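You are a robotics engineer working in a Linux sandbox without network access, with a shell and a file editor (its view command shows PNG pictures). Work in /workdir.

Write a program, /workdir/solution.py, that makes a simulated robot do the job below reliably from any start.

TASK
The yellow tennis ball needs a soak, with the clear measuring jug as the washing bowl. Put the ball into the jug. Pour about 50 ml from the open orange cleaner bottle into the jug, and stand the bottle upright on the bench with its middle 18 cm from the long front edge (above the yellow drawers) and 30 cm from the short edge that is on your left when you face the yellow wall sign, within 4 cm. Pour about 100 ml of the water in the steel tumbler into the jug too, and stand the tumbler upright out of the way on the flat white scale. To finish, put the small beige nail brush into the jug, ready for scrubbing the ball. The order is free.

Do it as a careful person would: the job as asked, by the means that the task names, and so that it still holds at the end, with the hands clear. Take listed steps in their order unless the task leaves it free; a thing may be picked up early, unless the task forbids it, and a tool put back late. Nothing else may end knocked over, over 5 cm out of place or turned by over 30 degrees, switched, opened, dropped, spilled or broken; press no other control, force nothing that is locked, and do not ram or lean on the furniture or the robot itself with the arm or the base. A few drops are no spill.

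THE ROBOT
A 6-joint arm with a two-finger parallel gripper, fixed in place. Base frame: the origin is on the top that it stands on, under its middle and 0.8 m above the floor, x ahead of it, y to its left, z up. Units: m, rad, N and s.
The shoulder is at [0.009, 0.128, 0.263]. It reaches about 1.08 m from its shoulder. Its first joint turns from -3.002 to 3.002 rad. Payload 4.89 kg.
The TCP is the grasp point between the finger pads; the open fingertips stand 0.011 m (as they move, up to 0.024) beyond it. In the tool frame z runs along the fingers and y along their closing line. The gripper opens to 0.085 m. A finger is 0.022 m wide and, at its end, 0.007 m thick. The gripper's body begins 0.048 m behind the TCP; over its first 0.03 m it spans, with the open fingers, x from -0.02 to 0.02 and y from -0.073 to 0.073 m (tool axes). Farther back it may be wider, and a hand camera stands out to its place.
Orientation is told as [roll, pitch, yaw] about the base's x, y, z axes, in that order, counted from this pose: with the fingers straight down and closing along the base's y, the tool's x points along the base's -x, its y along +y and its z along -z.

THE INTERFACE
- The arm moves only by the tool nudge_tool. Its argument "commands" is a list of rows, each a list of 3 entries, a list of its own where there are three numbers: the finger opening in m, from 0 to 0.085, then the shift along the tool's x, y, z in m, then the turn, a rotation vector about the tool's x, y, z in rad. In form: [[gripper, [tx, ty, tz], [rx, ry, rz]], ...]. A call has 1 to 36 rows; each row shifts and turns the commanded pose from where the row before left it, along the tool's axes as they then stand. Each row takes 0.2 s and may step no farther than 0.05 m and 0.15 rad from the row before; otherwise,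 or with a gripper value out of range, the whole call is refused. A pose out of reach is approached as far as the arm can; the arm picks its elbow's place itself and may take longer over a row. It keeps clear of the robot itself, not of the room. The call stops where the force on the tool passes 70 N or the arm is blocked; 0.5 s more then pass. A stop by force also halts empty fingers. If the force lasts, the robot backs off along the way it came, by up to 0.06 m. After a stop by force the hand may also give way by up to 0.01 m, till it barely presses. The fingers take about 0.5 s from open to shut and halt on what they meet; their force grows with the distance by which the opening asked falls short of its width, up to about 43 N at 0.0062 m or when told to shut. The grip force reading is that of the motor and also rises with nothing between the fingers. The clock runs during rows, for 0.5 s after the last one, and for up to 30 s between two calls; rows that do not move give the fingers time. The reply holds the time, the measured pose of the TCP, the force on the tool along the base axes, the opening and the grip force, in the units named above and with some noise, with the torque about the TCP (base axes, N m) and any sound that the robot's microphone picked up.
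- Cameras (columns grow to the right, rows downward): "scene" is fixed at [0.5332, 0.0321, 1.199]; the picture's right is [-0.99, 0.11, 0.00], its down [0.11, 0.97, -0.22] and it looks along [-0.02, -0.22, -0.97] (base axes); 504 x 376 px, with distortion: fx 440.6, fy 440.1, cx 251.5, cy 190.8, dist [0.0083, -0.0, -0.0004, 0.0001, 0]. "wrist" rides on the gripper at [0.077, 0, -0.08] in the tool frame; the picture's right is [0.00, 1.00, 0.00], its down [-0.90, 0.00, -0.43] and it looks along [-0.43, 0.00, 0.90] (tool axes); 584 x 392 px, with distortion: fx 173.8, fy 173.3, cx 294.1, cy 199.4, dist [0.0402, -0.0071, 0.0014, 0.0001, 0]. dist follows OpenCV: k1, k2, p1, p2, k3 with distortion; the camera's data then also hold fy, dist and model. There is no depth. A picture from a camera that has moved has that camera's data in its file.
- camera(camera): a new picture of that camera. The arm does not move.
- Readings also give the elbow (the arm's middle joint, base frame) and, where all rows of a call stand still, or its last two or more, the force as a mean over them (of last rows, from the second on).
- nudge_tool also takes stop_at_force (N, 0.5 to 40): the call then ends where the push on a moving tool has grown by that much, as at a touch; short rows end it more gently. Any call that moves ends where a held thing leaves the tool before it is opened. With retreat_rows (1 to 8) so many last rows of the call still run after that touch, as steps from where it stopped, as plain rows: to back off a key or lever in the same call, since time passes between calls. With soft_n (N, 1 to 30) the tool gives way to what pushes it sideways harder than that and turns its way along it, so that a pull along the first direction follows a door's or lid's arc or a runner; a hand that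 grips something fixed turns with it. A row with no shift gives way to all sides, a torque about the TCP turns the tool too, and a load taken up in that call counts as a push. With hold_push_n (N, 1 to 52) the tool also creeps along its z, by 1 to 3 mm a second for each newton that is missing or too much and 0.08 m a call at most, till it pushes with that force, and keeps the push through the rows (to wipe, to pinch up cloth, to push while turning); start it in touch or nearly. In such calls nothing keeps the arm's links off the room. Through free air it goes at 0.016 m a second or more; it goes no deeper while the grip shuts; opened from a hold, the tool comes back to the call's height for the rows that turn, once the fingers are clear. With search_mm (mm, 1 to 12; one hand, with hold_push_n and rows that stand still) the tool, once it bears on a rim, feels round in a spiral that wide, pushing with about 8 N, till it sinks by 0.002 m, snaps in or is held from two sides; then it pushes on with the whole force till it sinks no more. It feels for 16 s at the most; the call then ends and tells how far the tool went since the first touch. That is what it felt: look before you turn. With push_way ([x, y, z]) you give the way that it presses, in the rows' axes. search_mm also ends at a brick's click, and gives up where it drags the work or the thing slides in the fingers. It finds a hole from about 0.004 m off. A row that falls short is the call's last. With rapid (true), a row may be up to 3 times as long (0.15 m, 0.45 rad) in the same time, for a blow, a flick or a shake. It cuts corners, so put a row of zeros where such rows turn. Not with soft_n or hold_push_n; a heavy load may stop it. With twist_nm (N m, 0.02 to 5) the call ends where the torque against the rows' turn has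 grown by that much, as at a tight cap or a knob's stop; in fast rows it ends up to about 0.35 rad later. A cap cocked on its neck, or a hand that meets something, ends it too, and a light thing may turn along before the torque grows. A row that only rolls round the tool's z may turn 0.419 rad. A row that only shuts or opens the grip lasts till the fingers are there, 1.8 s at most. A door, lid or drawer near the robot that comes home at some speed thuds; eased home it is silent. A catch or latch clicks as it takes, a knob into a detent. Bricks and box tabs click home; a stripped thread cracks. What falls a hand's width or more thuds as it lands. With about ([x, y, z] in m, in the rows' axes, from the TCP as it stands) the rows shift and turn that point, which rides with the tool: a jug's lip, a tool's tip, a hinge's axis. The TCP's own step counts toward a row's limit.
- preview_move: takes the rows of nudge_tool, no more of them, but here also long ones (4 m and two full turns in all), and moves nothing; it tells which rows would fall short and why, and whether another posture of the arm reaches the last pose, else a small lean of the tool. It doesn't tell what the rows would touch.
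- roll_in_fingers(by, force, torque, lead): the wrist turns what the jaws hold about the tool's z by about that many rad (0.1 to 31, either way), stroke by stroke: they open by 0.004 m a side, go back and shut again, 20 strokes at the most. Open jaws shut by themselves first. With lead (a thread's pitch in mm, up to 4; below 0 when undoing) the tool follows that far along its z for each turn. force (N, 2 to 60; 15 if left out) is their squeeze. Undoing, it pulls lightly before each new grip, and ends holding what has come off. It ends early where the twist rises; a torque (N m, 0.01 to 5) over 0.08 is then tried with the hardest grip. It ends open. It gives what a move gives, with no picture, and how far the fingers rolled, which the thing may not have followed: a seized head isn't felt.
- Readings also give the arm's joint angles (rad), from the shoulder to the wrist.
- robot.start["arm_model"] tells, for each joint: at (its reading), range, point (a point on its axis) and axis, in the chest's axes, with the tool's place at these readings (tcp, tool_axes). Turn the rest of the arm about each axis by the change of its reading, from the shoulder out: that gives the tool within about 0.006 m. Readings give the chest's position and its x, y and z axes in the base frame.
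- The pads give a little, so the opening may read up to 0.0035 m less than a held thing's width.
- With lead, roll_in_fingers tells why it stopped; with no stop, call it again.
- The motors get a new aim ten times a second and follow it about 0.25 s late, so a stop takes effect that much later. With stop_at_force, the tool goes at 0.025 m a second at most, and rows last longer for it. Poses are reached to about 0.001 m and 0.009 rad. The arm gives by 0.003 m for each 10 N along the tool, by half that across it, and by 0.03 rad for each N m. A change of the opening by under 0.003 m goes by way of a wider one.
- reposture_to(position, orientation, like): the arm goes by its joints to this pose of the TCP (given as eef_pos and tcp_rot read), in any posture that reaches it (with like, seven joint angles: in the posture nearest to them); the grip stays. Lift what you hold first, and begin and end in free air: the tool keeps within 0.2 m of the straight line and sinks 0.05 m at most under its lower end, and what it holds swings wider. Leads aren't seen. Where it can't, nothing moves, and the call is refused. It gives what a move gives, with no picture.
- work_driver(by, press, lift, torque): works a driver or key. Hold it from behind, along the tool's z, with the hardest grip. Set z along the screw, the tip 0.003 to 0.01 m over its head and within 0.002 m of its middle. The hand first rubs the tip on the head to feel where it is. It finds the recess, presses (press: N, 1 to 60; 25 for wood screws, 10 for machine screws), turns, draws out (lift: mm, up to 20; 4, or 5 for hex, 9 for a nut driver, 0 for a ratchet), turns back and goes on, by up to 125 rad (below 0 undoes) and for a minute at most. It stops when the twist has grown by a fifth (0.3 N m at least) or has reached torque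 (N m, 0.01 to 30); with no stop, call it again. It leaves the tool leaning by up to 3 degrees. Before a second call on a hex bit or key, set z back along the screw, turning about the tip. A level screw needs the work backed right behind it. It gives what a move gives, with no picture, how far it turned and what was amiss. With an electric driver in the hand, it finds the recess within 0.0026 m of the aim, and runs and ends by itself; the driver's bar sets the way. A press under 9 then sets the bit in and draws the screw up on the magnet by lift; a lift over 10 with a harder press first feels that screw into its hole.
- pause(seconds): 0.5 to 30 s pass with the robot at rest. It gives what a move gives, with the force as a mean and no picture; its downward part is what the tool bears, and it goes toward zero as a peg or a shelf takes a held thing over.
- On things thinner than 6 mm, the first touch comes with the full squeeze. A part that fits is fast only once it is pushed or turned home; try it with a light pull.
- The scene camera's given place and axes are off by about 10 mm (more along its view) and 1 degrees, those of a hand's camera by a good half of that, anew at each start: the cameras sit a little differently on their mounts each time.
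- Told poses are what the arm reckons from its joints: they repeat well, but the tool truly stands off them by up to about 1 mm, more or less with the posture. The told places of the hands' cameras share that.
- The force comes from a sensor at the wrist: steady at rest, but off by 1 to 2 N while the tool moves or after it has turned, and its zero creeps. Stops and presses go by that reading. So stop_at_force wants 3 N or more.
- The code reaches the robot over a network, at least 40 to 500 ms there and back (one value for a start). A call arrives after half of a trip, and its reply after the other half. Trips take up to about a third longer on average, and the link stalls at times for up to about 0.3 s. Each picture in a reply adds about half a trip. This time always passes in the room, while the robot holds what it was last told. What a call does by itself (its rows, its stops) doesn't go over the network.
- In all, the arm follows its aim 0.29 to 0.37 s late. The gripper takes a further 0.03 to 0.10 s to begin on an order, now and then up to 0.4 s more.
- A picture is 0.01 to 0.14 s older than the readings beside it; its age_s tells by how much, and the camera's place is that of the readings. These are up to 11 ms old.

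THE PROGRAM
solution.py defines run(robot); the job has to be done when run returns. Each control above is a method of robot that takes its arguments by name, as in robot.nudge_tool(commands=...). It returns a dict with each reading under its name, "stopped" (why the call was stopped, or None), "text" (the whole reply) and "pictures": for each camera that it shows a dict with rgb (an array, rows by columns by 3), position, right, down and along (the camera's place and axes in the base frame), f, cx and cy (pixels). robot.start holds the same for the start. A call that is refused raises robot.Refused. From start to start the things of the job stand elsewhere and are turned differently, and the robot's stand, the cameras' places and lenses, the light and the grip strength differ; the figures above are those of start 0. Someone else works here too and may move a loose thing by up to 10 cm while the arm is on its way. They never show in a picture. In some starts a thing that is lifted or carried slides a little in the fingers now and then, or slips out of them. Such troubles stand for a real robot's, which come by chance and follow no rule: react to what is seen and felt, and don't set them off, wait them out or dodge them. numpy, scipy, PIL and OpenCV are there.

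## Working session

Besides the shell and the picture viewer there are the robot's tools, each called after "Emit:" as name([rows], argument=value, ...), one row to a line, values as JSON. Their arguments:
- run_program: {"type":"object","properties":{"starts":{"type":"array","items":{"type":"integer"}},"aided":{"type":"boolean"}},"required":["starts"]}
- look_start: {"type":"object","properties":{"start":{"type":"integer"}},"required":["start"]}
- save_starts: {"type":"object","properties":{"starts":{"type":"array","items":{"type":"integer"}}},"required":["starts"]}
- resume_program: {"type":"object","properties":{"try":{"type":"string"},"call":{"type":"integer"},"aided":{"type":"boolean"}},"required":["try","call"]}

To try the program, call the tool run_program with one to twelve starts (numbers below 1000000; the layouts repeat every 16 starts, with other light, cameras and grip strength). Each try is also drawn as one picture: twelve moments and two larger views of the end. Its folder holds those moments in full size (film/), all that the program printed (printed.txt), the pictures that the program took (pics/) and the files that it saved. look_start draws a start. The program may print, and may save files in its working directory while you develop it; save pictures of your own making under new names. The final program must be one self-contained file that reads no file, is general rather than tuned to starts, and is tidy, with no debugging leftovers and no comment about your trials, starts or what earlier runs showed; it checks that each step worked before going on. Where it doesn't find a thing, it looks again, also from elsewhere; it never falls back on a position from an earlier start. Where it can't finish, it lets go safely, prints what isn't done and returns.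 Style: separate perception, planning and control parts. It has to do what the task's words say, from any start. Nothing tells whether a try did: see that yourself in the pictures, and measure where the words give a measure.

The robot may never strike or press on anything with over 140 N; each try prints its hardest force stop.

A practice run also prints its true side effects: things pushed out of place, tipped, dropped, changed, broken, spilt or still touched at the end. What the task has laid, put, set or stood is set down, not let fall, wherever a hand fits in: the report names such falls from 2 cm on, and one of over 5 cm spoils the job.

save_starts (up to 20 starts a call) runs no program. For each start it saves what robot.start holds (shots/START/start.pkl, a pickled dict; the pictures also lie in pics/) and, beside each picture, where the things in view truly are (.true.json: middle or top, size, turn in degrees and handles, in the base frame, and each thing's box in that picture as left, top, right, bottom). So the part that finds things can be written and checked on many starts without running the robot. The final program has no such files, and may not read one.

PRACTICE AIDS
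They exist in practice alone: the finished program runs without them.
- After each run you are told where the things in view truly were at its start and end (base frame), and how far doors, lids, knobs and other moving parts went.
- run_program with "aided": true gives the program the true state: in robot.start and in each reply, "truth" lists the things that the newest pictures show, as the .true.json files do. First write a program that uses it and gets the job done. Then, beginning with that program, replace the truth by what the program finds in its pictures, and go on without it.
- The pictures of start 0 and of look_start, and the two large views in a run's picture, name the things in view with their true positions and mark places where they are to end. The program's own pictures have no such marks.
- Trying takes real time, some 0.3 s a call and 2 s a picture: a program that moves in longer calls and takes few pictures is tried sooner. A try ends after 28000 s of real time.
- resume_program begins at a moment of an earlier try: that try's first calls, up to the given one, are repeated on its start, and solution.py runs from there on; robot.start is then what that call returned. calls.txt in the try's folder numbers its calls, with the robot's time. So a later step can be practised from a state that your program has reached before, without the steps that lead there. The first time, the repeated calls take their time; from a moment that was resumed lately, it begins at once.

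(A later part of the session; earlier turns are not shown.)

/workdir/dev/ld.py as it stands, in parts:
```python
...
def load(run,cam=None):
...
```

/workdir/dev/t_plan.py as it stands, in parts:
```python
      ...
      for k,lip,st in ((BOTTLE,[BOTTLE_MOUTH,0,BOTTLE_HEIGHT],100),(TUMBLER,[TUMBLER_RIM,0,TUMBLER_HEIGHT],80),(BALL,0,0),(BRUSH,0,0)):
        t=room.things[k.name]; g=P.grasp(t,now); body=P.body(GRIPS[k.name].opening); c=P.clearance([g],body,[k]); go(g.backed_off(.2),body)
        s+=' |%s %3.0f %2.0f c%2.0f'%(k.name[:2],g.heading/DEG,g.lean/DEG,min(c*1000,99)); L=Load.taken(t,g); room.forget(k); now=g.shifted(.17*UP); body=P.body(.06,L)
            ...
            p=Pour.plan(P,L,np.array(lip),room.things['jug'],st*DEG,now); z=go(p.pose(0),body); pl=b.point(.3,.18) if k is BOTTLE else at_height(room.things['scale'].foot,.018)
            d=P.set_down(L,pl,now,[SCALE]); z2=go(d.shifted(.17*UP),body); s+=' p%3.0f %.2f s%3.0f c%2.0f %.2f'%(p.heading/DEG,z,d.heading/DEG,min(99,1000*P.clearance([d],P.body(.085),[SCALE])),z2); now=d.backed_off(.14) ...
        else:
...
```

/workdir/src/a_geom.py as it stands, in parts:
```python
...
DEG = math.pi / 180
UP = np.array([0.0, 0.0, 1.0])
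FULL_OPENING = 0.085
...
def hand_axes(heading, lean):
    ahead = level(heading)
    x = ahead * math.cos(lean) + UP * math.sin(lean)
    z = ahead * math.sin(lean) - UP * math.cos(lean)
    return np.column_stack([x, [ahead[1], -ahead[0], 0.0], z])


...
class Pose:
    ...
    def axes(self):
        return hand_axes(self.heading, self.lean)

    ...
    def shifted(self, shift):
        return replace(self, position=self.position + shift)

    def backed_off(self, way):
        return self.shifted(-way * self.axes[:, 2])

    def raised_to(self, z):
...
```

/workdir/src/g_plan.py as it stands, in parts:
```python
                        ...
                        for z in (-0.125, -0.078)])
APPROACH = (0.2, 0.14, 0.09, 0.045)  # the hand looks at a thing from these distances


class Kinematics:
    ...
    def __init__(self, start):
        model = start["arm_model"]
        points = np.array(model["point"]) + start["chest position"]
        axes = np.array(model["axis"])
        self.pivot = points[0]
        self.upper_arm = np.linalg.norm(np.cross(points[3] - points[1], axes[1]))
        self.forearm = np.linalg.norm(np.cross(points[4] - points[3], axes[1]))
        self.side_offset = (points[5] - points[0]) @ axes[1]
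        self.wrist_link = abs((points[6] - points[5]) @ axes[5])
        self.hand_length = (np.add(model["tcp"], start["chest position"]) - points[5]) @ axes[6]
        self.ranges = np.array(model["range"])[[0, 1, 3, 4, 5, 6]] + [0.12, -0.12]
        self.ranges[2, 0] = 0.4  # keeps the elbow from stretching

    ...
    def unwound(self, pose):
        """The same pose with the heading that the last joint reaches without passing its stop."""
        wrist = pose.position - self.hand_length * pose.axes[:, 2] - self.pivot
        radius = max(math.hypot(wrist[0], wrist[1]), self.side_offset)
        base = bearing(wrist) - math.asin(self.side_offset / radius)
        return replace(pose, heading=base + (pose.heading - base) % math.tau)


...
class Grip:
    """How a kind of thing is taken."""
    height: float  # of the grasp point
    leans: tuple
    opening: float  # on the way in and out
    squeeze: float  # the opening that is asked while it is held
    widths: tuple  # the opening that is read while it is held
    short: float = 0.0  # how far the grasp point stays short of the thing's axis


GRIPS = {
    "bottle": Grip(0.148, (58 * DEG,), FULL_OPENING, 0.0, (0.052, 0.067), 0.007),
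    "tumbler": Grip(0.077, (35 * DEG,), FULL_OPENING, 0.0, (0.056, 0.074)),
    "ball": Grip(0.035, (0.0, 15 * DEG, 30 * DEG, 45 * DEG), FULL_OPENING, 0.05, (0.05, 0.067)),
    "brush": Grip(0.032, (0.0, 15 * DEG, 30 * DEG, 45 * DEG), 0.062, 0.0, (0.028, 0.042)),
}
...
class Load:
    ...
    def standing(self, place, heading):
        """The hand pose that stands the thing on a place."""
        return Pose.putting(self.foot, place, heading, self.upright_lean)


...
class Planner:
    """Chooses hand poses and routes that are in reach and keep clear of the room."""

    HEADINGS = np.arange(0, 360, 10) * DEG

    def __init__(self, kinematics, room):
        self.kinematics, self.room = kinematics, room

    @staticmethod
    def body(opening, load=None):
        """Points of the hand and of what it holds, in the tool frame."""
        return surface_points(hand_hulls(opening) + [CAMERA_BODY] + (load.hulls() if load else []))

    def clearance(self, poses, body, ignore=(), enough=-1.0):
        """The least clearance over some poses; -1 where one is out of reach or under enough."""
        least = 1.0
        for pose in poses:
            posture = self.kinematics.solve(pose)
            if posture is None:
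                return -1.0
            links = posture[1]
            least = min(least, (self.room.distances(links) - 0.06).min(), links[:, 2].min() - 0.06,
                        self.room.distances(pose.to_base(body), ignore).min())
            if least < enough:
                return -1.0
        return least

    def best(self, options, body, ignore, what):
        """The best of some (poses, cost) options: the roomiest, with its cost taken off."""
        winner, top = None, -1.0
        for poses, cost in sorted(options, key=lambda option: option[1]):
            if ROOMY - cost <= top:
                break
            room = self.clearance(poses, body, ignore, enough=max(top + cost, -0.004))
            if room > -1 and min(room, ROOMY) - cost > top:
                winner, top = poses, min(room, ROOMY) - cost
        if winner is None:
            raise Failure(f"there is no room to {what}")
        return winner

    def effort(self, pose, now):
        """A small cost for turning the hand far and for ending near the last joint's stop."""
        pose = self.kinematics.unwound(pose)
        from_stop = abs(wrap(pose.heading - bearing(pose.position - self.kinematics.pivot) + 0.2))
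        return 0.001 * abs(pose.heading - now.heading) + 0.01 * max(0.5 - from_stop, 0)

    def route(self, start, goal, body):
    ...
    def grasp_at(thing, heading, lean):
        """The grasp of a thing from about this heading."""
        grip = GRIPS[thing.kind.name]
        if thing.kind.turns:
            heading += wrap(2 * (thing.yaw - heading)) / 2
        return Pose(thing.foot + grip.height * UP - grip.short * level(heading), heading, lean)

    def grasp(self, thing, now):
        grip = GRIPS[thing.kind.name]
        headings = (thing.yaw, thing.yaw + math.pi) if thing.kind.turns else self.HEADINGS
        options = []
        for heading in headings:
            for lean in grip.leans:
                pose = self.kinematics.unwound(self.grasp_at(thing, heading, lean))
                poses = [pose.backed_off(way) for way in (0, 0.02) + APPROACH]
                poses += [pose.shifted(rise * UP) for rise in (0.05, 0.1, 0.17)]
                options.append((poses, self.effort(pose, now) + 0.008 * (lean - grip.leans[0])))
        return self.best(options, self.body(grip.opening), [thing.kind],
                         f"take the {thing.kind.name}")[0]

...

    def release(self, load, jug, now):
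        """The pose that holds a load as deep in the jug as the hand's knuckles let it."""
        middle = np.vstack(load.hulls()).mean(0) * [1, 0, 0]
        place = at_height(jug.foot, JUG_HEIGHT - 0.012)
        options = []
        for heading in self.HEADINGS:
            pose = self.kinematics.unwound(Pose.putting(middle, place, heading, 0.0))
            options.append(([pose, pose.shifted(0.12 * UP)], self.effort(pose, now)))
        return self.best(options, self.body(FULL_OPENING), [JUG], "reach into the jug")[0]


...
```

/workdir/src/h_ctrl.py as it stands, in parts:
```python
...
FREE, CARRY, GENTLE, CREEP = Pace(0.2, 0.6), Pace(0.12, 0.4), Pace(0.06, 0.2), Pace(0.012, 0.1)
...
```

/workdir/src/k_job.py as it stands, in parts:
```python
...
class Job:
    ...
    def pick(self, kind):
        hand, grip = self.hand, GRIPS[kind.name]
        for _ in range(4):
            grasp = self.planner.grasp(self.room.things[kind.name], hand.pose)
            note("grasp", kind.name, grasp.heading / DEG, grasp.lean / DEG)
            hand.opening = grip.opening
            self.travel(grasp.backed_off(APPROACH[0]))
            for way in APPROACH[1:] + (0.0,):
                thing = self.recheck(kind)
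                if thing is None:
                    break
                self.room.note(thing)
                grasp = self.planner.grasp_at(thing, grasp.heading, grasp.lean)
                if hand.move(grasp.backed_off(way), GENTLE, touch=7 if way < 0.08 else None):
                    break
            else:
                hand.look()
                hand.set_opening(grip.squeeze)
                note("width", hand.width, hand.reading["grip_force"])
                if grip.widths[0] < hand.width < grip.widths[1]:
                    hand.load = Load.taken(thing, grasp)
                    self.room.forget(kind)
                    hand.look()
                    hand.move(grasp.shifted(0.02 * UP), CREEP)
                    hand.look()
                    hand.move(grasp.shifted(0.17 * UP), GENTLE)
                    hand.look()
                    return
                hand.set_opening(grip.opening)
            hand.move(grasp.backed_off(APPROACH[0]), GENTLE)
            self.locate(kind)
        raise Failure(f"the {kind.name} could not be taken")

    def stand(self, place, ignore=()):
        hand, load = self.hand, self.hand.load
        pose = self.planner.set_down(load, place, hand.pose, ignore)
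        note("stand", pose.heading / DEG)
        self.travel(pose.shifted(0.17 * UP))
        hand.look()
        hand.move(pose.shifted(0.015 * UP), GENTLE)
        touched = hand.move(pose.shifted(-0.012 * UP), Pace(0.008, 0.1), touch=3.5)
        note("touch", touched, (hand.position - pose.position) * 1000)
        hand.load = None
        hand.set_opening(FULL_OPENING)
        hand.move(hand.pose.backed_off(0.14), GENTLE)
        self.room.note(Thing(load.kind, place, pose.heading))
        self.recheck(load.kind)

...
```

```bash
cd /workdir; python3 - <<'EOF'
s=open('src/a_geom.py').read()
s=s.replace('''    def backed_off(self, way):
        return self.shifted(-way * self.axes[:, 2])
''','''    def backed_off(self, way, slope):
        """Moved up and back along a line that leans by the slope from the vertical."""
        return self.shifted(-way * hand_axes(self.heading, slope)[:, 2])
''')
open('src/a_geom.py','w').write(s)
s=open('src/g_plan.py').read()
s=s.replace("+ [0.12, -0.12]","+ [0.08, -0.08]")
s=s.replace('(0.0, 15 * DEG, 30 * DEG, 45 * DEG), FULL_OPENING','(0, 15, 30, 45), FULL_OPENING').replace('(0.0, 15 * DEG, 30 * DEG, 45 * DEG), 0.062','(0, 15, 30, 45, 55), 0.062').replace('(58 * DEG,)','(58,)').replace('(35 * DEG,)','(35,)').replace("    leans: tuple\n","    leans: tuple  # in degrees, the best first\n")
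a=s.index('    def grasp(self, thing, now):'); b=s.index('    def release(')
s=s[:a]+'''    @staticmethod
    def ways_in(pose, cost):
        """Options that lead to a pose: the pose, the points of its approach, and a lift."""
        for slope in {min(pose.lean, 35 * DEG), pose.lean / 3}:
            poses = [pose.backed_off(way, slope) for way in (0,) + APPROACH + (0.02,)]
            poses += [pose.shifted(rise * UP) for rise in (0.05, 0.1, LIFT)]
            yield poses, cost + 0.015 * (min(pose.lean, 35 * DEG) - slope)

    def grasp(self, thing, now):
        """A grasp, and the shifts from it to the points of its approach, the farthest first."""
        grip = GRIPS[thing.kind.name]
        options = []
        for heading in (thing.yaw, thing.yaw + math.pi) if thing.kind.turns else self.HEADINGS:
            for lean in grip.leans:
                pose = self.kinematics.unwound(self.grasp_at(thing, heading, lean * DEG))
                options += self.ways_in(pose, self.effort(pose, now) + 1e-4 * lean)
        grasp, *approach = self.best(options, self.body(grip.opening), [thing.kind],
                                     f"take the {thing.kind.name}")
        return grasp, [pose.position - grasp.position for pose in approach[:len(APPROACH)]]

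    def set_down(self, load, place, now, ignore=()):
        """The pose that stands a load on a place, and the shift that takes the hand off it."""
        options = []
        for heading in self.HEADINGS:
            pose = self.kinematics.unwound(load.standing(place, heading))
            options += self.ways_in(pose, self.effort(pose, now))
        pose, clear, *_ = self.best(options, self.body(FULL_OPENING), ignore,
                                    f"stand the {load.kind.name}")
        return pose, clear.position - pose.position

'''+s[b:]
s=s.replace("from these distances\n","from these distances\nLIFT = 0.17\n")
open('src/g_plan.py','w').write(s)
s=open('src/k_job.py').read()
s=s.replace("grasp = self.planner.grasp(self","grasp, approach = self.planner.grasp(self").replace("grasp.backed_off(APPROACH[0])","grasp.shifted(approach[0])")
s=s.replace("for way in APPROACH[1:] + (0.0,):","for shift in approach[1:] + [np.zeros(3)]:").replace("grasp.backed_off(way), GENTLE, touch=7 if way < 0.08 else None","grasp.shifted(shift), GENTLE, touch=7 if shift[2] < 0.05 else None")
s=s.replace("pose = self.planner.set_down","pose, clear = self.planner.set_down").replace("hand.pose.backed_off(0.14)","hand.pose.shifted(clear)").replace("0.17 * UP","LIFT * UP")
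open('src/k_job.py','w').write(s)
s=open('dev/t_plan.py').read()
s=s.replace("g=P.grasp(t,now)","g,ap=P.grasp(t,now)").replace("g.backed_off(.2)","g.shifted(ap[0])").replace("d=P.set_down","d,cl=P.set_down").replace("d.backed_off(.14)","d.shifted(cl)").replace("c=P.clearance([g],body,[k])","c=P.clearance([g]+[g.shifted(x) for x in ap],body,[k])")
open('dev/t_plan.py','w').write(s)
EOF
python3 dev/t_plan.py
```

```text
t0 |bo 270 58 c33 p270 0.35 s 60 c46 0.35 |tu  70 35 c40 p 70 0.28 s-30 c45 0.39 |ba   0 45 c45 r 20 0.25 |br 285 45 c38 r280 0.25 2s
t1 |bo 102 58 c25 p100 0.35 s340 c21 0.35 |tu 330 35 c44 p330 0.28 s300 c40 0.30 |ba 230  0 c41 r230 0.25 |br 259  0 c45 r260 0.25 2s
t2 |bo 215 58 c24 p230 0.35 s280 c40 0.35 |tu 280 35 c48 p280 0.28 s210 c43 0.30 |ba 200  0 c43 r200 0.25 |br 200  0 c 0 r200 0.25 1s
t3 |bo  12 58 c-1 p 50 0.35 s 50 c45 0.35 |tu 100 35 c42 p100 0.28 s-20 c32 0.30 |ba  20  0 c43 r 20 0.25 |br   6 15 c 0 r 20 0.25 2s
t4 |bo  17 58 c19 p 10 0.35 s 60 c49 0.35 |tu 250 35 c46 p250 0.28 s220 c43 0.30 |ba 220  0 c46 r220 0.25 |br 128 30 c42 r130 0.25 2s
t5 |bo 298 58 c41 p300 0.35 s 60 c46 0.35 |tu  60 35 c41 p 60 0.28 s-30 c43 0.30 |ba 270 45 c40 r270 0.25 |br 227 30 c51 r230 0.25 2s
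t6 FAIL there is no free way for the hand 1s
t7 FAIL there is no free way for the hand 1s
t8 |bo 286 58 c33 p290 0.35 s280 c40 0.35 |tu 280 35 c48 p280 0.28 s260 c46 0.27 |ba 260  0 c50 r260 0.25 |br 272 45 c46 r270 0.25 1s
t9 |bo  90 58 c40 p 90 0.35 s 60 c48 0.35 |tu 110 35 c47 p110 0.28 s210 c43 0.27 |ba 230  0 c44 r230 0.25 |br 217  0 c51 r220 0.25 1s
10 |bo 270 58 c33 p270 0.35 s280 c46 0.35 |tu 280 35 c48 p280 0.28 s-20 c34 0.36 |ba 120  0 c41 r120 0.25 |br 274 45 c27 r270 0.25 2s
11 |bo 284 58 c43 p280 0.35 s 60 c41 0.35 |tu  70 35 c42 p 70 0.28 s-30 c40 0.27 |ba  30  0 c42 r 30 0.25 |br 174  0 c40 r170 0.25 1s
13 |bo 270 58 c20 p270 0.35 s 60 c49 0.35 |tu 250 35 c14 p250 0.28 s250 c46 0.27 |ba 250  0 c41 r250 0.25 |br 227  0 c52 r230 0.25 1s
14 |bo 270 58 c33 p270 0.35 s280 c45 0.35 |tu 280 35 c48 p280 0.28 s250 c43 0.30 |ba 150 30 c28 r150 0.25 |br 225  0 c44 r220 0.25 2s
15 |bo 235 58 c17 p230 0.35 s280 c40 0.35 |tu 280 35 c48 p280 0.28 s260 c41 0.30 |ba 260  0 c46 r260 0.25 |br 246 45 c44 r250 0.25 2s
```

```bash
cd /workdir && ls -la . src dev && cat build.sh && cat src/a_geom.py src/b_view.py
```

```text
.:
total 104
drwxr-xr-x  9 agent agent  4096 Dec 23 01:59 .
drwxr-xr-x 22 root  root   4096 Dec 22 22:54 ..
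-rwxr-xr-x  1 agent agent   124 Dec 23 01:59 build.sh
drwxr-xr-x  2 agent agent  4096 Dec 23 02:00 dev
drwxr-xr-x  2 agent agent  4096 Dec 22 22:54 pics
drwxr-xr-x 34 agent agent  4096 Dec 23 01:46 runs
drwxr-xr-x 18 agent agent  4096 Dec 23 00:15 shots
-rw-r--r--  1 agent agent 64135 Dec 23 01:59 solution.py
drwxr-xr-x  2 agent agent  4096 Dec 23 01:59 src
drwxr-xr-x  3 agent agent  4096 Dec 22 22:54 start0
drwxr-xr-x  2 agent agent  4096 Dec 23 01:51 tmp

dev:
total 88
drwxr-xr-x 2 agent agent 4096 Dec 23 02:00 .
drwxr-xr-x 9 agent agent 4096 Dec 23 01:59 ..
-rw-r--r-- 1 agent agent 3094 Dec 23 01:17 base.py
-rw-r--r-- 1 agent agent 1824 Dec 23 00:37 cam.py
-rw-r--r-- 1 agent agent 3910 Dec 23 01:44 ctl0.py
-rw-r--r-- 1 agent agent 1587 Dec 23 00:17 e1.py
-rw-r--r-- 1 agent agent  818 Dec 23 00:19 e2.py
-rw-r--r-- 1 agent agent 1330 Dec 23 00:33 e3.py
-rw-r--r-- 1 agent agent 2185 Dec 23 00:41 e4.py
-rw-r--r-- 1 agent agent 2247 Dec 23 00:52 e5.py
-rw-r--r-- 1 agent agent 2700 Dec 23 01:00 e6.py
-rw-r--r-- 1 agent agent 1879 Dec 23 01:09 e7.py
-rw-r--r-- 1 agent agent 1313 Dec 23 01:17 e8.py
-rw-r--r-- 1 agent agent 1765 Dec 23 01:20 e9.py
-rw-r--r-- 1 agent agent 1093 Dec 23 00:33 kin.py
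-rw-r--r-- 1 agent agent 2563 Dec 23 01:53 ld.py
-rw-r--r-- 1 agent agent  565 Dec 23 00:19 mont.py
-rw-r--r-- 1 agent agent 1330 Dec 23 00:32 plot.py
-rw-r--r-- 1 agent agent  847 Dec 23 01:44 s1.py
-rw-r--r-- 1 agent agent  918 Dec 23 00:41 sheet.py
-rw-r--r-- 1 agent agent 1643 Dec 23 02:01 t_plan.py
-rw-r--r-- 1 agent agent 1770 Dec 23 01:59 wrap.py

src:
total 88
drwxr-xr-x 2 agent agent  4096 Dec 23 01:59 .
drwxr-xr-x 9 agent agent  4096 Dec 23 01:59 ..
-rw-r--r-- 1 agent agent  3412 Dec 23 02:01 a_geom.py
-rw-r--r-- 1 agent agent  5974 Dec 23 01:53 b_view.py
-rw-r--r-- 1 agent agent  8771 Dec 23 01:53 c_bench.py
-rw-r--r-- 1 agent agent 12663 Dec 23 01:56 d_things.py
-rw-r--r-- 1 agent agent 17914 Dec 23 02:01 g_plan.py
-rw-r--r-- 1 agent agent  5211 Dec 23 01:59 h_ctrl.py
-rw-r--r-- 1 agent agent  8948 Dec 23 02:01 k_job.py
#!/bin/sh
cd /workdir; cat src/[a-y]_*.py "$@" > solution.py; python3 -c "import ast;ast.parse(open('solution.py').read())"
"""Soak a tennis ball: dose cleaner and water into a jug, then put the ball and a brush in.

The file has five parts: geometry, perception (pictures to places), planning (places to hand
poses), control (hand poses to robot calls) and the job itself. Units are m, rad and ml.
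"""
import math
from dataclasses import dataclass, replace

import cv2
import numpy as np
from scipy import ndimage, optimize, spatial
from scipy.spatial.transform import Rotation

# ======================================================================================
# Geometry
# ======================================================================================

DEG = math.pi / 180
UP = np.array([0.0, 0.0, 1.0])
FULL_OPENING = 0.085
CAMERA_IN_TOOL = np.array([0.077, 0.0, -0.08])
CAMERA_PITCH = 25 * DEG  # at this lean of the hand its camera looks straight down


class Failure(Exception):
    """A step cannot be done, or its check shows that it did not work."""


def level(heading):
    """The level unit vector with this heading."""
    return np.array([math.cos(heading), math.sin(heading), 0.0])


def at_height(point, z):
    return np.array([point[0], point[1], z], float)


def bearing(vector):
    return math.atan2(vector[1], vector[0])


def wrap(angle):
    return (angle + math.pi) % math.tau - math.pi


def distance(a, b):
    """The distance of two points as seen from above."""
    return math.hypot(a[0] - b[0], a[1] - b[1])


def turn(rotation_vector):
    return Rotation.from_rotvec(rotation_vector).as_matrix()


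def turn_between(first, second):
    """The rotation vector from one set of axes to another, in the first one's terms."""
    return Rotation.from_matrix(first.T @ second).as_rotvec()


def ring(radius, z, count=24, other_radius=None):
    """Points on a level circle or ellipse around the z axis."""
    angle = np.arange(count) * math.tau / count
    across = radius if other_radius is None else other_radius
    return np.stack([radius * np.cos(angle), across * np.sin(angle), np.full(count, z)], -1)


def hand_axes(heading, lean):
    ahead = level(heading)
    x = ahead * math.cos(lean) + UP * math.sin(lean)
    z = ahead * math.sin(lean) - UP * math.cos(lean)
    return np.column_stack([x, [ahead[1], -ahead[0], 0.0], z])


@dataclass(frozen=True)
class Pose:
    """A hand pose with a level closing line.

    The fingers lean from straight down toward the heading, and the camera rides on that side.
    """
    position: np.ndarray
    heading: float
    lean: float

    @classmethod
    def putting(cls, tool_point, place, heading, lean):
        """The pose that brings a point which rides with the tool to a place."""
        return cls(place - hand_axes(heading, lean) @ tool_point, heading, lean)

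    @property
    def axes(self):
        return hand_axes(self.heading, self.lean)

    def to_base(self, tool_points):
        return self.position + tool_points @ self.axes.T

    def to_tool(self, points):
        return (points - self.position) @ self.axes

    def shifted(self, shift):
        return replace(self, position=self.position + shift)

    def backed_off(self, way, slope):
        """Moved up and back along a line that leans by the slope from the vertical."""
        return self.shifted(-way * hand_axes(self.heading, slope)[:, 2])

    def raised_to(self, z):
        return replace(self, position=at_height(self.position, max(z, self.position[2])))


# ======================================================================================
# Perception: pictures
# ======================================================================================

def hand_hulls(opening):
    """Corner points, in the tool frame, of convex bodies that together hold the gripper."""
    def slab(half_x, outline):
        return np.array([[x, y, z] for x in (-half_x, half_x) for y, z in outline])

    pad = opening / 2
    tip = 0.025 - 0.014 * (opening / FULL_OPENING) ** 3
    finger = slab(0.011, [(pad, tip), (pad + 0.008, tip), (pad + 0.015, tip - 0.04),
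                          (pad, tip - 0.04)])
    outer_link = slab(0.014, [(pad + 0.002, tip - 0.04), (pad + 0.032, tip - 0.046),
                              (0.069, -0.078), (0.069, -0.094), (0.02, -0.094)])
    inner_link = slab(0.02, [(pad + 0.001, tip - 0.041), (pad + 0.014, tip - 0.041),
                             (0.02, -0.08), (0.006, -0.074)])
    palm = np.vstack([slab(0.02, [(-0.025, -0.051), (0.025, -0.051)]),
                      ring(0.039, -0.066, 12), ring(0.039, -0.14, 12)])
    sides = [finger, outer_link, inner_link]
    return sides + [hull * [1, -1, 1] for hull in sides] + [palm]


class Camera:
    """The hand's camera. Its true place on the mount is found from the pictures."""

    def __init__(self):
        self.mount_error = np.zeros(6)  # a shift and a turn along the camera's own axes
        self.bench_colour = np.full(3, 128, np.float32)


class View:
    """One picture of the hand's camera, with the hand pose that it was taken at."""

    def __init__(self, picture, camera, hand_position, hand_axes_, opening):
        self.camera = camera
        self.rgb = np.asarray(picture["rgb"], np.float32)
        self.hand_position, self.hand_axes = hand_position, hand_axes_
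        self.told_position = np.array(picture["position"], float)
        left, _, right = np.linalg.svd(np.column_stack(
            [picture["right"], picture["down"], picture["along"]]))
        self.told_axes = left @ right
        self.focal = np.array([picture["f"], picture.get("fy", picture["f"])])
        self.centre = np.array([picture["cx"], picture["cy"]])
        self.distortion = np.array(picture.get("dist", np.zeros(5)), float)
        self.opening = opening
        self.update()

    def update(self):
        """Takes over the present estimate of the mount."""
        self.place(self.camera.mount_error)
        self.clear = np.ones(self.rgb.shape[:2], bool)
        self.hide(hand_hulls(self.opening))

    def place(self, mount_error):
        self.position = self.told_position + self.told_axes @ mount_error[:3]
        self.axes = self.told_axes @ turn(mount_error[3:])

    def hide(self, tool_hulls, margin=5):
        """Marks the pixels that these bodies, which ride with the tool, cover."""
        covered = np.zeros(self.clear.shape, np.uint8)
        for hull in tool_hulls:
            pairs = np.linspace(hull[:, None], hull[None, :], 5).reshape(-1, 3)
            points = self.hand_position + pairs @ self.hand_axes.T
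            points = points[self.depth(points) > 0.006]
            if len(points) > 2:
                outline = cv2.convexHull(np.round(self.project(points)).astype(np.int32))
                cv2.fillConvexPoly(covered, outline, 1)
        self.clear &= cv2.dilate(covered, np.ones((2 * margin + 1,) * 2, np.uint8)) == 0

    def depth(self, points):
        return (points - self.position) @ self.axes[:, 2]

    def _distort(self, x, y):
        k1, k2, p1, p2, k3 = self.distortion
        r2 = np.minimum(x * x + y * y, 5.0)
        scale = 1 + r2 * (k1 + r2 * (k2 + r2 * k3))
        return (scale, 2 * p1 * x * y + p2 * (r2 + 2 * x * x),
                p1 * (r2 + 2 * y * y) + 2 * p2 * x * y)

    def project(self, points):
        """The pixels of these points; what is behind the camera lands far off the picture."""
        local = (points - self.position) @ self.axes
        depth = np.maximum(local[..., 2], 1e-4)
        x, y = (np.clip(local[..., i] / depth, -50, 50) for i in (0, 1))
        scale, dx, dy = self._distort(x, y)
        return np.stack([x * scale + dx, y * scale + dy], -1) * self.focal + self.centre

    def rays(self, pixels):
        """Unit vectors from the camera through these pixels."""
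        u, v = np.moveaxis((pixels - self.centre) / self.focal, -1, 0)
        x, y = u, v
        for _ in range(6):
            scale, dx, dy = self._distort(x, y)
            x, y = (u - dx) / scale, (v - dy) / scale
        rays = np.stack([x, y, np.ones_like(x)], -1) @ self.axes.T
        return rays / np.linalg.norm(rays, axis=-1, keepdims=True)

    def on_plane(self, pixels, z=0.0):
        """Where these pixels meet a level plane; rays that miss it end far away."""
        rays = self.rays(pixels)
        reach = (self.position[2] - z) / np.maximum(-rays[..., 2], 1e-3)
        return self.position + rays * reach[..., None]

    def all_pixels(self):
        return np.dstack(np.indices(self.clear.shape)[::-1]).astype(float)

    def sample(self, image, points):
        """The values of an image of this view at these points, and 0 off the picture."""
        return sample_pixels(image, self.project(points))

    def sees(self, points):
        return self.sample(self.clear, points) > 0.99


def sample_pixels(image, pixels):
    flat = pixels.reshape(-1, 2).astype(np.float32)
    width = 1024
    padded = np.resize(flat, (-(-len(flat) // width), width, 2))
    values = cv2.remap(np.asarray(image, np.float32), padded, None, cv2.INTER_LINEAR)
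    values = values.reshape((-1,) + image.shape[2:])[:len(flat)]
    return values.reshape(pixels.shape[:-1] + image.shape[2:])


def grid(low, high, step):
    """Points on the bench plane; the first index runs along x."""
    x, y = np.meshgrid(np.arange(low[0], high[0], step), np.arange(low[1], high[1], step),
                       indexing="ij")
    return np.dstack([x, y, np.zeros_like(x)])
```

```bash
cd /workdir && cat src/c_bench.py src/d_things.py
```

```text
# ======================================================================================
# Perception: the bench and the camera's mount
# ======================================================================================

BENCH_LENGTH, BENCH_DEPTH = 1.40, 0.76


@dataclass(frozen=True)
class Bench:
    """The top, told from its front left corner as seen by someone who faces the wall sign."""
    corner: np.ndarray
    front: np.ndarray  # level, from the wall toward the front edge

    @property
    def left(self):
        return np.cross(self.front, UP)

    def point(self, from_left, from_front):
        return self.corner - from_left * self.left - from_front * self.front

    def from_left(self, points):
        return (self.corner - points) @ self.left

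    def from_front(self, points):
        return (self.corner - points) @ self.front

    def holds(self, points, margin=0.0):
        along, across = self.from_left(points), self.from_front(points)
        return ((along > margin) & (along < BENCH_LENGTH - margin)
                & (across > margin) & (across < BENCH_DEPTH - margin))

    def cells(self, step):
        along, across, _ = np.moveaxis(grid((0, 0), (BENCH_LENGTH, BENCH_DEPTH), step), -1, 0)
        return self.point(along[..., None], across[..., None])


def grey_level(view, points):
    """The log brightness at these points, and whether they show something grey."""
    rgb = view.sample(view.rgb, points) + 2
    brightness = rgb.mean(-1)
    return np.log(brightness), view.sees(points) & (np.ptp(rgb, axis=-1) < 0.4 * brightness)


def find_front_edge(views):
    """The longest straight drop from the light top to the dark floor: its normal and offset."""
    step = 0.005
    cells = grid((-1.3, -1.3), (1.5, 1.3), step)
    points, headings = [], []
    for view in views:
        light, grey = grey_level(view, cells)
        slope = np.dstack([ndimage.gaussian_filter(light, 2, order=o) for o in ((1, 0), (0, 1))])
        steepness = np.linalg.norm(slope, axis=-1)
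        edge = grey & (steepness > 0.06)
        outward = np.pad(-slope[edge] / steepness[edge, None], ((0, 0), (0, 1)))
        (inside, grey_in), (near, grey_near), (far, grey_far) = (
            grey_level(view, cells[edge] + way * outward) for way in (-0.02, 0.02, 0.07))
        drops = np.stack([inside - near, inside - far])
        keep = grey_in & grey_near & grey_far & ((drops > 0.42) & (drops < 1.15)).all(0)
        weight = steepness[edge][keep]
        points.append(np.column_stack([cells[edge][keep], weight]))
        headings.append(np.arctan2(outward[keep, 1], outward[keep, 0]))
    points, headings = np.vstack(points), np.concatenate(headings)
    best = (0.0, 0.0, 0.0)
    for heading in np.arange(0, 360, 0.25) * DEG:
        chosen = points[np.abs(wrap(headings - heading)) < 10 * DEG]
        votes, bounds = np.histogram(chosen[:, :3] @ level(heading), 400, (0, 0.8),
                                     weights=chosen[:, 3])
        votes = ndimage.gaussian_filter1d(votes, 3)
        best = max(best, (votes.max(), heading, bounds[votes.argmax()] + 0.001))
    if best[0] < 1.0:
        raise Failure("the bench's front edge is not in sight")
    return level(best[1]), best[2]


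def find_bench(views, front, offset):
    """Refines a rough front edge and finds the short edge on the left."""
    front, offset = find_front_edge([v for v in views if v.position @ front < offset - 0.08])
    left = np.cross(front, UP)
    along, across, _ = np.moveaxis(grid((0, 0.02), (BENCH_LENGTH + 0.1, 0.66), 0.003), -1, 0)
    cells = along[..., None] * left + (offset - across[..., None]) * front
    drops, counts = np.zeros(along.shape), np.zeros(along.shape)
    for view in views:
        (inside, grey_in), (outside, grey_out) = (
            grey_level(view, cells + way * left) for way in (-0.008, 0.008))
        drops += grey_in * grey_out * np.clip(inside - outside, -0.3, 0.3)
        counts += grey_in * grey_out
    profile = ndimage.gaussian_filter1d((drops / np.maximum(counts, 2)).mean(1), 2)
    if profile.max() < 0.08:
        raise Failure("the bench's left edge is not in sight")
    return Bench(along[profile.argmax(), 0] * left + offset * front, front)


class Colours:
    """A view's colours relative to the bench top, which takes out exposure and colour cast."""

    def __init__(self, view, bench):
        self.view = view
        self.over_bench = bench.holds(view.on_plane(view.all_pixels()), 0.008)
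        brightness = view.rgb.mean(-1)
        grey = view.clear & self.over_bench & (np.ptp(view.rgb, axis=-1) < 0.3 * brightness)
        grey &= brightness > 0.5 * np.percentile(brightness[view.clear], 90)
        if grey.sum() > 1500:
            usual = np.percentile(brightness[grey], 65)
            view.camera.bench_colour = np.median(
                view.rgb[grey & (np.abs(brightness - usual) < 0.1 * usual)], axis=0)
        self.rgb = view.rgb / view.camera.bench_colour
        self.hue, self.saturation, self.value = cv2.split(
            cv2.cvtColor(self.rgb, cv2.COLOR_RGB2HSV))
        red, green, blue = cv2.split(np.log(cv2.GaussianBlur(self.rgb, (0, 0), 1) + 0.02))
        self.green_tint = green - (red + blue) / 2

    def bare_bench(self):
        return self.over_bench & (self.saturation < 0.12) & (np.abs(self.value - 0.97) < 0.35)


def bench_marks(view, cells):
    """Stains and scratches on the bare top, as a picture in the bench plane."""
    light, grey = grey_level(view, cells)
    if not grey.any():
        return np.zeros_like(light), grey
    smooth = cv2.GaussianBlur(light, (0, 0), 3)
    rough = cv2.GaussianBlur(np.abs(light - smooth), (0, 0), 1.5) > 0.07
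    bare = grey & ~rough & (np.abs(smooth - np.percentile(light[grey], 60)) < 0.35)
    bare = ndimage.binary_erosion(bare, iterations=4)
    return np.clip(cv2.GaussianBlur(light, (0, 0), 0.8) - smooth, -0.04, 0.04) * bare, bare


def peak_of(scores):
    """The place of the highest score to a part of a cell, or None if it lies on the border."""
    i, j = np.unravel_index(scores.argmax(), scores.shape)
    if not (0 < i < scores.shape[0] - 1 and 0 < j < scores.shape[1] - 1):
        return None
    lines = scores[i - 1:i + 2, j], scores[i, j - 1:j + 2]
    return np.array([i, j]) + [(a - c) / (2 * (a - 2 * b + c) - 1e-9) for a, b, c in lines]


def match_marks(views, bench, search, step=0.0025, size=28):
    """Pixel pairs that show the same spot of the top, as {(view, view): [pixels, pixels]}."""
    cells = bench.cells(step)
    marks = [bench_marks(view, cells) for view in views]
    directions = -step * np.array([bench.left, bench.front])
    matches = {}
    for i in range(search, cells.shape[0] - size - search, 18):
        for j in range(search, cells.shape[1] - size - search, 18):
            patch = np.s_[i:i + size, j:j + size]
            wider = np.s_[i - search:i + size + search, j - search:j + size + search]
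            seen = [k for k, (_, bare) in enumerate(marks) if bare[patch].mean() > 0.7]
            spot = cells[i + size // 2, j + size // 2]
            for a, b in zip(seen, seen[1:] + seen[:1]):
                scores = cv2.matchTemplate(marks[b][0][wider], marks[a][0][patch],
                                           cv2.TM_CCOEFF_NORMED)
                peak = peak_of(scores)
                if a != b and peak is not None and scores.max() > 0.45:
                    other = spot + (peak - search) @ directions
                    matches.setdefault((a, b), []).append(
                        [views[a].project(spot), views[b].project(other)])
    return {pair: np.array(pixels).swapaxes(0, 1) for pair, pixels in matches.items()}


def calibrate_mount(camera, views, bench):
    """Finds the mount error at which all views agree on the marks of the top."""
    spread = np.array([0.005] * 3 + [0.012] * 3)

    def misfit(error):
        for view in views:
            view.place(error)
        gaps = [views[a].on_plane(first) - views[b].on_plane(second)
                for (a, b), (first, second) in matches.items()]
        return np.concatenate([np.vstack(gaps)[:, :2].ravel(), 0.0005 * error / spread])

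    for search, tolerances in ((12, (0.006, 0.002)), (4, (0.001,))):
        matches = match_marks(views, bench, search)
        if sum(pixels.shape[1] for pixels in matches.values()) < 30:
            raise Failure("too few marks on the bench to calibrate the hand's camera")
        for tolerance in tolerances:
            fit = optimize.least_squares(misfit, camera.mount_error, loss="cauchy",
                                         f_scale=tolerance, x_scale=spread)
            camera.mount_error = fit.x
        for view in views:
            view.update()
    return np.median(np.abs(fit.fun)), len(fit.fun) // 2


# ======================================================================================
# Perception: the things of the job
# ======================================================================================

BALL_RADIUS = 0.033
BRUSH_SIZE = (0.095, 0.036, 0.034)
SCALE_SIZE = (0.22, 0.17, 0.018)
BOTTLE_HEIGHT, BOTTLE_MOUTH = 0.233, 0.0165
TUMBLER_HEIGHT, TUMBLER_FOOT, TUMBLER_RIM = 0.106, 0.026, 0.036
JUG_HEIGHT, JUG_FOOT, JUG_RIM = 0.145, 0.048, 0.06
JUG_HANDLE = np.array([[0.072, 0, 0.128], [0.084, 0, 0.126], [0.094, 0, 0.116], [0.096, 0, 0.1],
                       [0.095, 0, 0.085], [0.094, 0, 0.07], [0.092, 0, 0.055], [0.09, 0, 0.04]])
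TALLEST_CLUTTER = 0.3


def ramp(values, low, high):
    """0 up to low and 1 from high on; falling where high is the smaller one."""
    return np.clip((values - low) / (high - low), 0, 1)


def band(values, low, high, soft):
    return ramp(values, low - soft, low) * ramp(values, high + soft, high)


def rounded_block(length, width, corner, bottom, top):
    circle = ring(corner, 0.0, 16)
    outline = circle + np.sign(circle.round(9)) * [length / 2 - corner, width / 2 - corner, 0]
    return np.vstack([outline + bottom * UP, outline + top * UP])


def ball_likeness(c):
    return band(c.hue, 58, 72, 5) * ramp(c.saturation, 0.2, 0.75) * ramp(c.value, 0.3, 0.5), True


def brush_likeness(c):
    tone = band(c.hue, 29, 36, 4) * ramp(c.saturation, 0.12, 0.42) * ramp(c.saturation, 0.7, 0.55)
    return tone * ramp(c.value, 0.4, 0.8), True


def bottle_likeness(c):
    return ramp(c.hue, 34, 29) * ramp(c.saturation, 0.25, 0.8) * ramp(c.value, 0.06, 0.12), True


def tumbler_likeness(c):
    olive = ramp(c.green_tint, 0.005, 0.025) * ramp(c.saturation * c.value, 0.2, 0.12)
    return olive * ramp(c.value, 0.85, 0.55), c.over_bench


def jug_likeness(c):
    bare = ndimage.binary_erosion(c.bare_bench(), iterations=2)
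    return np.clip(c.green_tint / 0.013, -0.5, 1.5), bare


def scale_likeness(c):
    white = ramp(c.value, 1.0, 1.3) * ramp(c.saturation, 0.25, 0.15)
    return ndimage.grey_closing(white, 15), True


@dataclass(frozen=True)
class Kind:
    """What a thing looks like. Its own axes stand on the bench, with x along its length."""
    name: str
    hulls: list  # convex bodies that make up the outline
    core: np.ndarray  # points that are inside it however it is turned
    likeness: object  # Colours -> (how much each pixel looks like it, where that can be told)
    turns: int = 0  # the turns to start a search from; none for a round thing


BALL = Kind("ball", [np.vstack([ring(BALL_RADIUS * math.sin(a), BALL_RADIUS * (1 - math.cos(a)), 32)
                                for a in np.linspace(0.1, math.pi - 0.1, 16)])],
            ring(0.02, BALL_RADIUS, 6), ball_likeness)
BRUSH = Kind("brush", [rounded_block(*BRUSH_SIZE[:2], 0.012, 0.014, BRUSH_SIZE[2] - 0.001)],
             ring(0.012, 0.028, 6), brush_likeness, 6)
BOTTLE = Kind("bottle",
              [np.vstack([ring(a, z, 32, b) for z, a, b in (
                  (0.003, 0.047, 0.029), (0.02, 0.05, 0.031), (0.15, 0.05, 0.031),
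                  (0.18, 0.038, 0.026), (0.21, 0.018, 0.017))]),
               np.vstack([ring(BOTTLE_MOUTH, 0.2), ring(BOTTLE_MOUTH, BOTTLE_HEIGHT)])],
              np.vstack([ring(0.012, z, 3) for z in (0.02, 0.14, 0.17, 0.2, 0.22)]),
              bottle_likeness, 4)
TUMBLER = Kind("tumbler",
               [np.vstack([ring(TUMBLER_FOOT, 0.0, 32), ring(TUMBLER_RIM, TUMBLER_HEIGHT, 32)])],
               np.vstack([ring(0.018, 0.015, 4), ring(0.022, 0.05, 4), ring(0.026, 0.1, 6)]),
               tumbler_likeness)
JUG = Kind("jug", [np.vstack([ring(JUG_FOOT, 0.0, 40), ring(JUG_RIM, JUG_HEIGHT, 40)])],
           np.vstack([ring(0.035, 0.01, 6), ring(0.04, 0.07, 6), ring(0.048, 0.135, 8)]),
           jug_likeness)
SCALE = Kind("scale", [rounded_block(*SCALE_SIZE[:2], 0.015, 0.008, SCALE_SIZE[2])],
             np.vstack([ring(0.035, SCALE_SIZE[2], 6), ring(0.07, SCALE_SIZE[2], 12)]),
             scale_likeness, 6)


@dataclass(frozen=True)
class Thing:
    """A thing where it stands. The match is the share of its outline that the pictures show."""
    kind: Kind
    foot: np.ndarray
    yaw: float = 0.0
    match: float = 0.0

    def to_base(self, own_points):
        return self.foot + own_points @ turn(self.yaw * UP).T

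    def to_own(self, points):
        return (points - self.foot) @ turn(self.yaw * UP)

    def hulls(self):
        return [self.to_base(hull) for hull in self.kind.hulls]


def outline(view, hulls, spacing=0.005):
    """The points that draw the bodies' outline in a view, and its outward normals in pixels."""
    polygons, points, normals = [], [], []
    for hull in hulls:
        pixels = view.project(hull).astype(np.float32)
        order = cv2.convexHull(pixels, returnPoints=False)[:, 0]
        corners = hull[np.append(order, order[0])]
        way = np.append(0, np.cumsum(np.linalg.norm(np.diff(corners, axis=0), axis=1)))
        stations = np.arange(0, way[-1], spacing)
        line = np.column_stack([np.interp(stations, way, corners[:, i]) for i in range(3)])
        tangent = view.project(np.roll(line, -1, 0)) - view.project(np.roll(line, 1, 0))
        tangent /= np.linalg.norm(tangent, axis=1, keepdims=True) + 1e-9
        polygons.append(pixels[order])
        points.append(line)
        normals.append(tangent[:, ::-1] * [1, -1])
    points, normals = np.vstack(points), np.vstack(normals)
    if len(hulls) > 1:
        outside = [all(cv2.pointPolygonTest(p, tuple(pixel), False) < 0 for p in polygons)
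                   for pixel in view.project(points) + 1.5 * normals]
        points, normals = points[outside], normals[outside]
    return points, normals


class Finder:
    """Finds one kind of thing in a set of views by fitting its outline to them."""

    def __init__(self, kind, colours):
        self.kind = kind
        self.views = [c.view for c in colours]
        self.images = []
        for c in colours:
            likeness, known = kind.likeness(c)
            self.images.append(np.dstack([likeness, known & c.view.clear]).astype(np.float32))

    def search(self, cells, count=4):
        """The best match among the spots where the colours of all views agree most."""
        votes = np.zeros(cells.shape[:2])
        weights = np.zeros(cells.shape[:2])
        for view, image in zip(self.views, self.images):
            likeness, known = np.moveaxis(view.sample(image, cells[:, :, None] + self.kind.core),
                                          -1, 0)
            votes += (np.minimum(likeness, 1) * known).mean(-1)
            weights += known.mean(-1)
        votes = ndimage.gaussian_filter(votes / (weights + 0.15 * len(self.views)), 0.8)
        peaks = np.argwhere(votes == ndimage.maximum_filter(votes, 7))
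        peaks = sorted(map(tuple, peaks), key=lambda peak: -votes[peak])[:count]
        found = []
        for peak in (p for p in peaks if votes[p] >= 0.5 * votes[peaks[0]]):
            yaws = np.arange(max(self.kind.turns, 1)) * math.pi / max(self.kind.turns, 1)
            reach = max(0.024, 0.5 * self.kind.hulls[0][:, 0].max())
            rough = [self.fit(Thing(self.kind, cells[peak], yaw), reach) for yaw in yaws]
            found.append(self.refine(max(rough, key=lambda thing: thing.match)))
        return max(found, key=lambda thing: thing.match)

    def refine(self, thing):
        for reach in (0.016, 0.008, 0.004):
            thing = self.fit(thing, reach)
        return thing

    def fit(self, thing, reach):
        """Moves a thing by about this reach at most, to where its outline has most contrast."""
        half, side = 12, 4
        offsets = np.arange(-half - side, half + side + 1) * reach / half
        kernel = np.concatenate([-np.ones(side), [0], np.ones(side)]) / side
        contrasts, slopes, counted = [], [], 0.0
        for view, image in zip(self.views, self.images):
            if view.depth(np.vstack(thing.hulls())).min() < 0.01:
                continue
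            points, normals = outline(view, thing.hulls())
            pixels = view.project(points)
            scale = np.maximum(view.focal[0] / view.depth(points), 2.0 * half / side / reach)
            across = (offsets * scale[:, None])[..., None] * normals[:, None]
            likeness, known = np.moveaxis(sample_pixels(image, pixels[:, None] + across), -1, 0)
            usable = ndimage.minimum_filter1d(known, len(kernel))[:, side:-side] > 0.99
            contrasts.append(ndimage.convolve1d(likeness, kernel)[:, side:-side] * usable)
            counted += usable[:, half].sum()
            moves = [[1, 0, 0], [0, 1, 0]]
            if self.kind.turns:
                moves.append(np.cross(UP, points - thing.foot) / 0.05)
            slopes.append(np.column_stack([
                ((view.project(points + 1e-4 * np.array(move)) - pixels) * normals).sum(1)
                for move in moves]) * (half / 1e-4 / scale[:, None]))
        if counted < 15:
            return replace(thing, match=0.0)
        contrasts, slopes = np.vstack(contrasts), np.vstack(slopes)
        rows = np.arange(len(slopes))

        def mismatch(move):
            return -ndimage.map_coordinates(contrasts, [rows, half + slopes @ move], order=1).sum()

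        count = slopes.shape[1]
        simplex = np.vstack([np.zeros(count), 0.4 * np.eye(count)]) - 0.1
        best = optimize.minimize(mismatch, np.zeros(count), method="Nelder-Mead", options={
            "initial_simplex": simplex, "xatol": 0.01, "fatol": 1.0})
        x, y, spin = np.append(best.x, 0)[:3] * reach
        return Thing(self.kind, thing.foot + [x, y, 0], thing.yaw + spin / 0.05,
                     -best.fun / (counted + 10))


def handle_heading(jug, colours):
    """Which way the jug's handle points: where its tint shows outside the body's outline."""
    headings = np.arange(0, 360, 5) * DEG
    points = np.array([jug.foot + level(h) * JUG_HANDLE[:, :1] + UP * JUG_HANDLE[:, 2:]
                       for h in headings])
    votes, weights = np.zeros(len(headings)), np.zeros(len(headings))
    for c in colours:
        likeness, known = jug_likeness(c)
        known = (known & c.view.clear).astype(np.uint8)
        body = cv2.convexHull(c.view.project(jug.hulls()[0]).round().astype(np.int32))
        cv2.fillConvexPoly(known, body, 0)
        seen = c.view.sample(ndimage.minimum_filter(known, 3), points)
        votes += (c.view.sample(likeness, points) * seen).sum(1)
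        weights += seen.sum(1)
    return headings[np.argmax(votes / (weights + 10))]


def carve(views, backdrops, cells, step):
    """The height on each cell up to which the views do not look past whatever stands there."""
    heights = np.zeros(cells.shape[:2])
    standing = np.ones(cells.shape[:2], bool)
    for z in np.arange(step / 2, TALLEST_CLUTTER, step):
        points = cells[standing] + z * UP
        past = sum(view.sample(backdrop, points) for view, backdrop in zip(views, backdrops))
        standing[standing] = past < np.maximum(1.5, 0.22 * sum(v.sees(points) for v in views))
        heights[standing] = z + step / 2
        if not standing.any():
            break
    return heights


def clutter_heights(colours, bench, step):
    """A height map of all that stands on the bench.

    Outlines alone put a tent over a flat thing. Such a thing is known by hiding none of the
    bench around it, and then counts as a low backdrop.
    """
    cells = bench.cells(step)
    views = [c.view for c in colours]
    plain = [c.view.clear & (c.saturation < 0.2) & (c.value > 0.42) for c in colours]
    plain = [ndimage.minimum_filter(ndimage.binary_opening(p, iterations=3), 2) for p in plain]
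    in_sight = np.array([view.sees(cells) for view in views])
    bare = np.array([view.sample(p, cells) > 0.5 for view, p in zip(views, plain)])
    hidden = (in_sight & ~bare).sum(0) / np.maximum(in_sight.sum(0), 1)
    patches, count = ndimage.label(hidden > 0.7)
    flat = np.zeros(hidden.shape, bool)
    for patch in (patches == label for label in range(1, count + 1)):
        way = ndimage.distance_transform_edt(~patch) * step
        if patch.sum() * step ** 2 > 0.02 and hidden[(way > 0.01) & (way < 0.02)].mean() < 0.15:
            flat |= way < 0.01
    for view, backdrop in zip(views, plain):
        spots = view.on_plane(view.all_pixels())
        index = np.dstack([bench.from_front(spots), bench.from_left(spots)]) / step
        backdrop |= view.clear & (sample_pixels(flat, index) > 0.5)
    heights = carve(views, [p.astype(np.float32) for p in plain], cells, step)
    return np.maximum(ndimage.grey_opening(heights, 2), 0.025 * flat)
```

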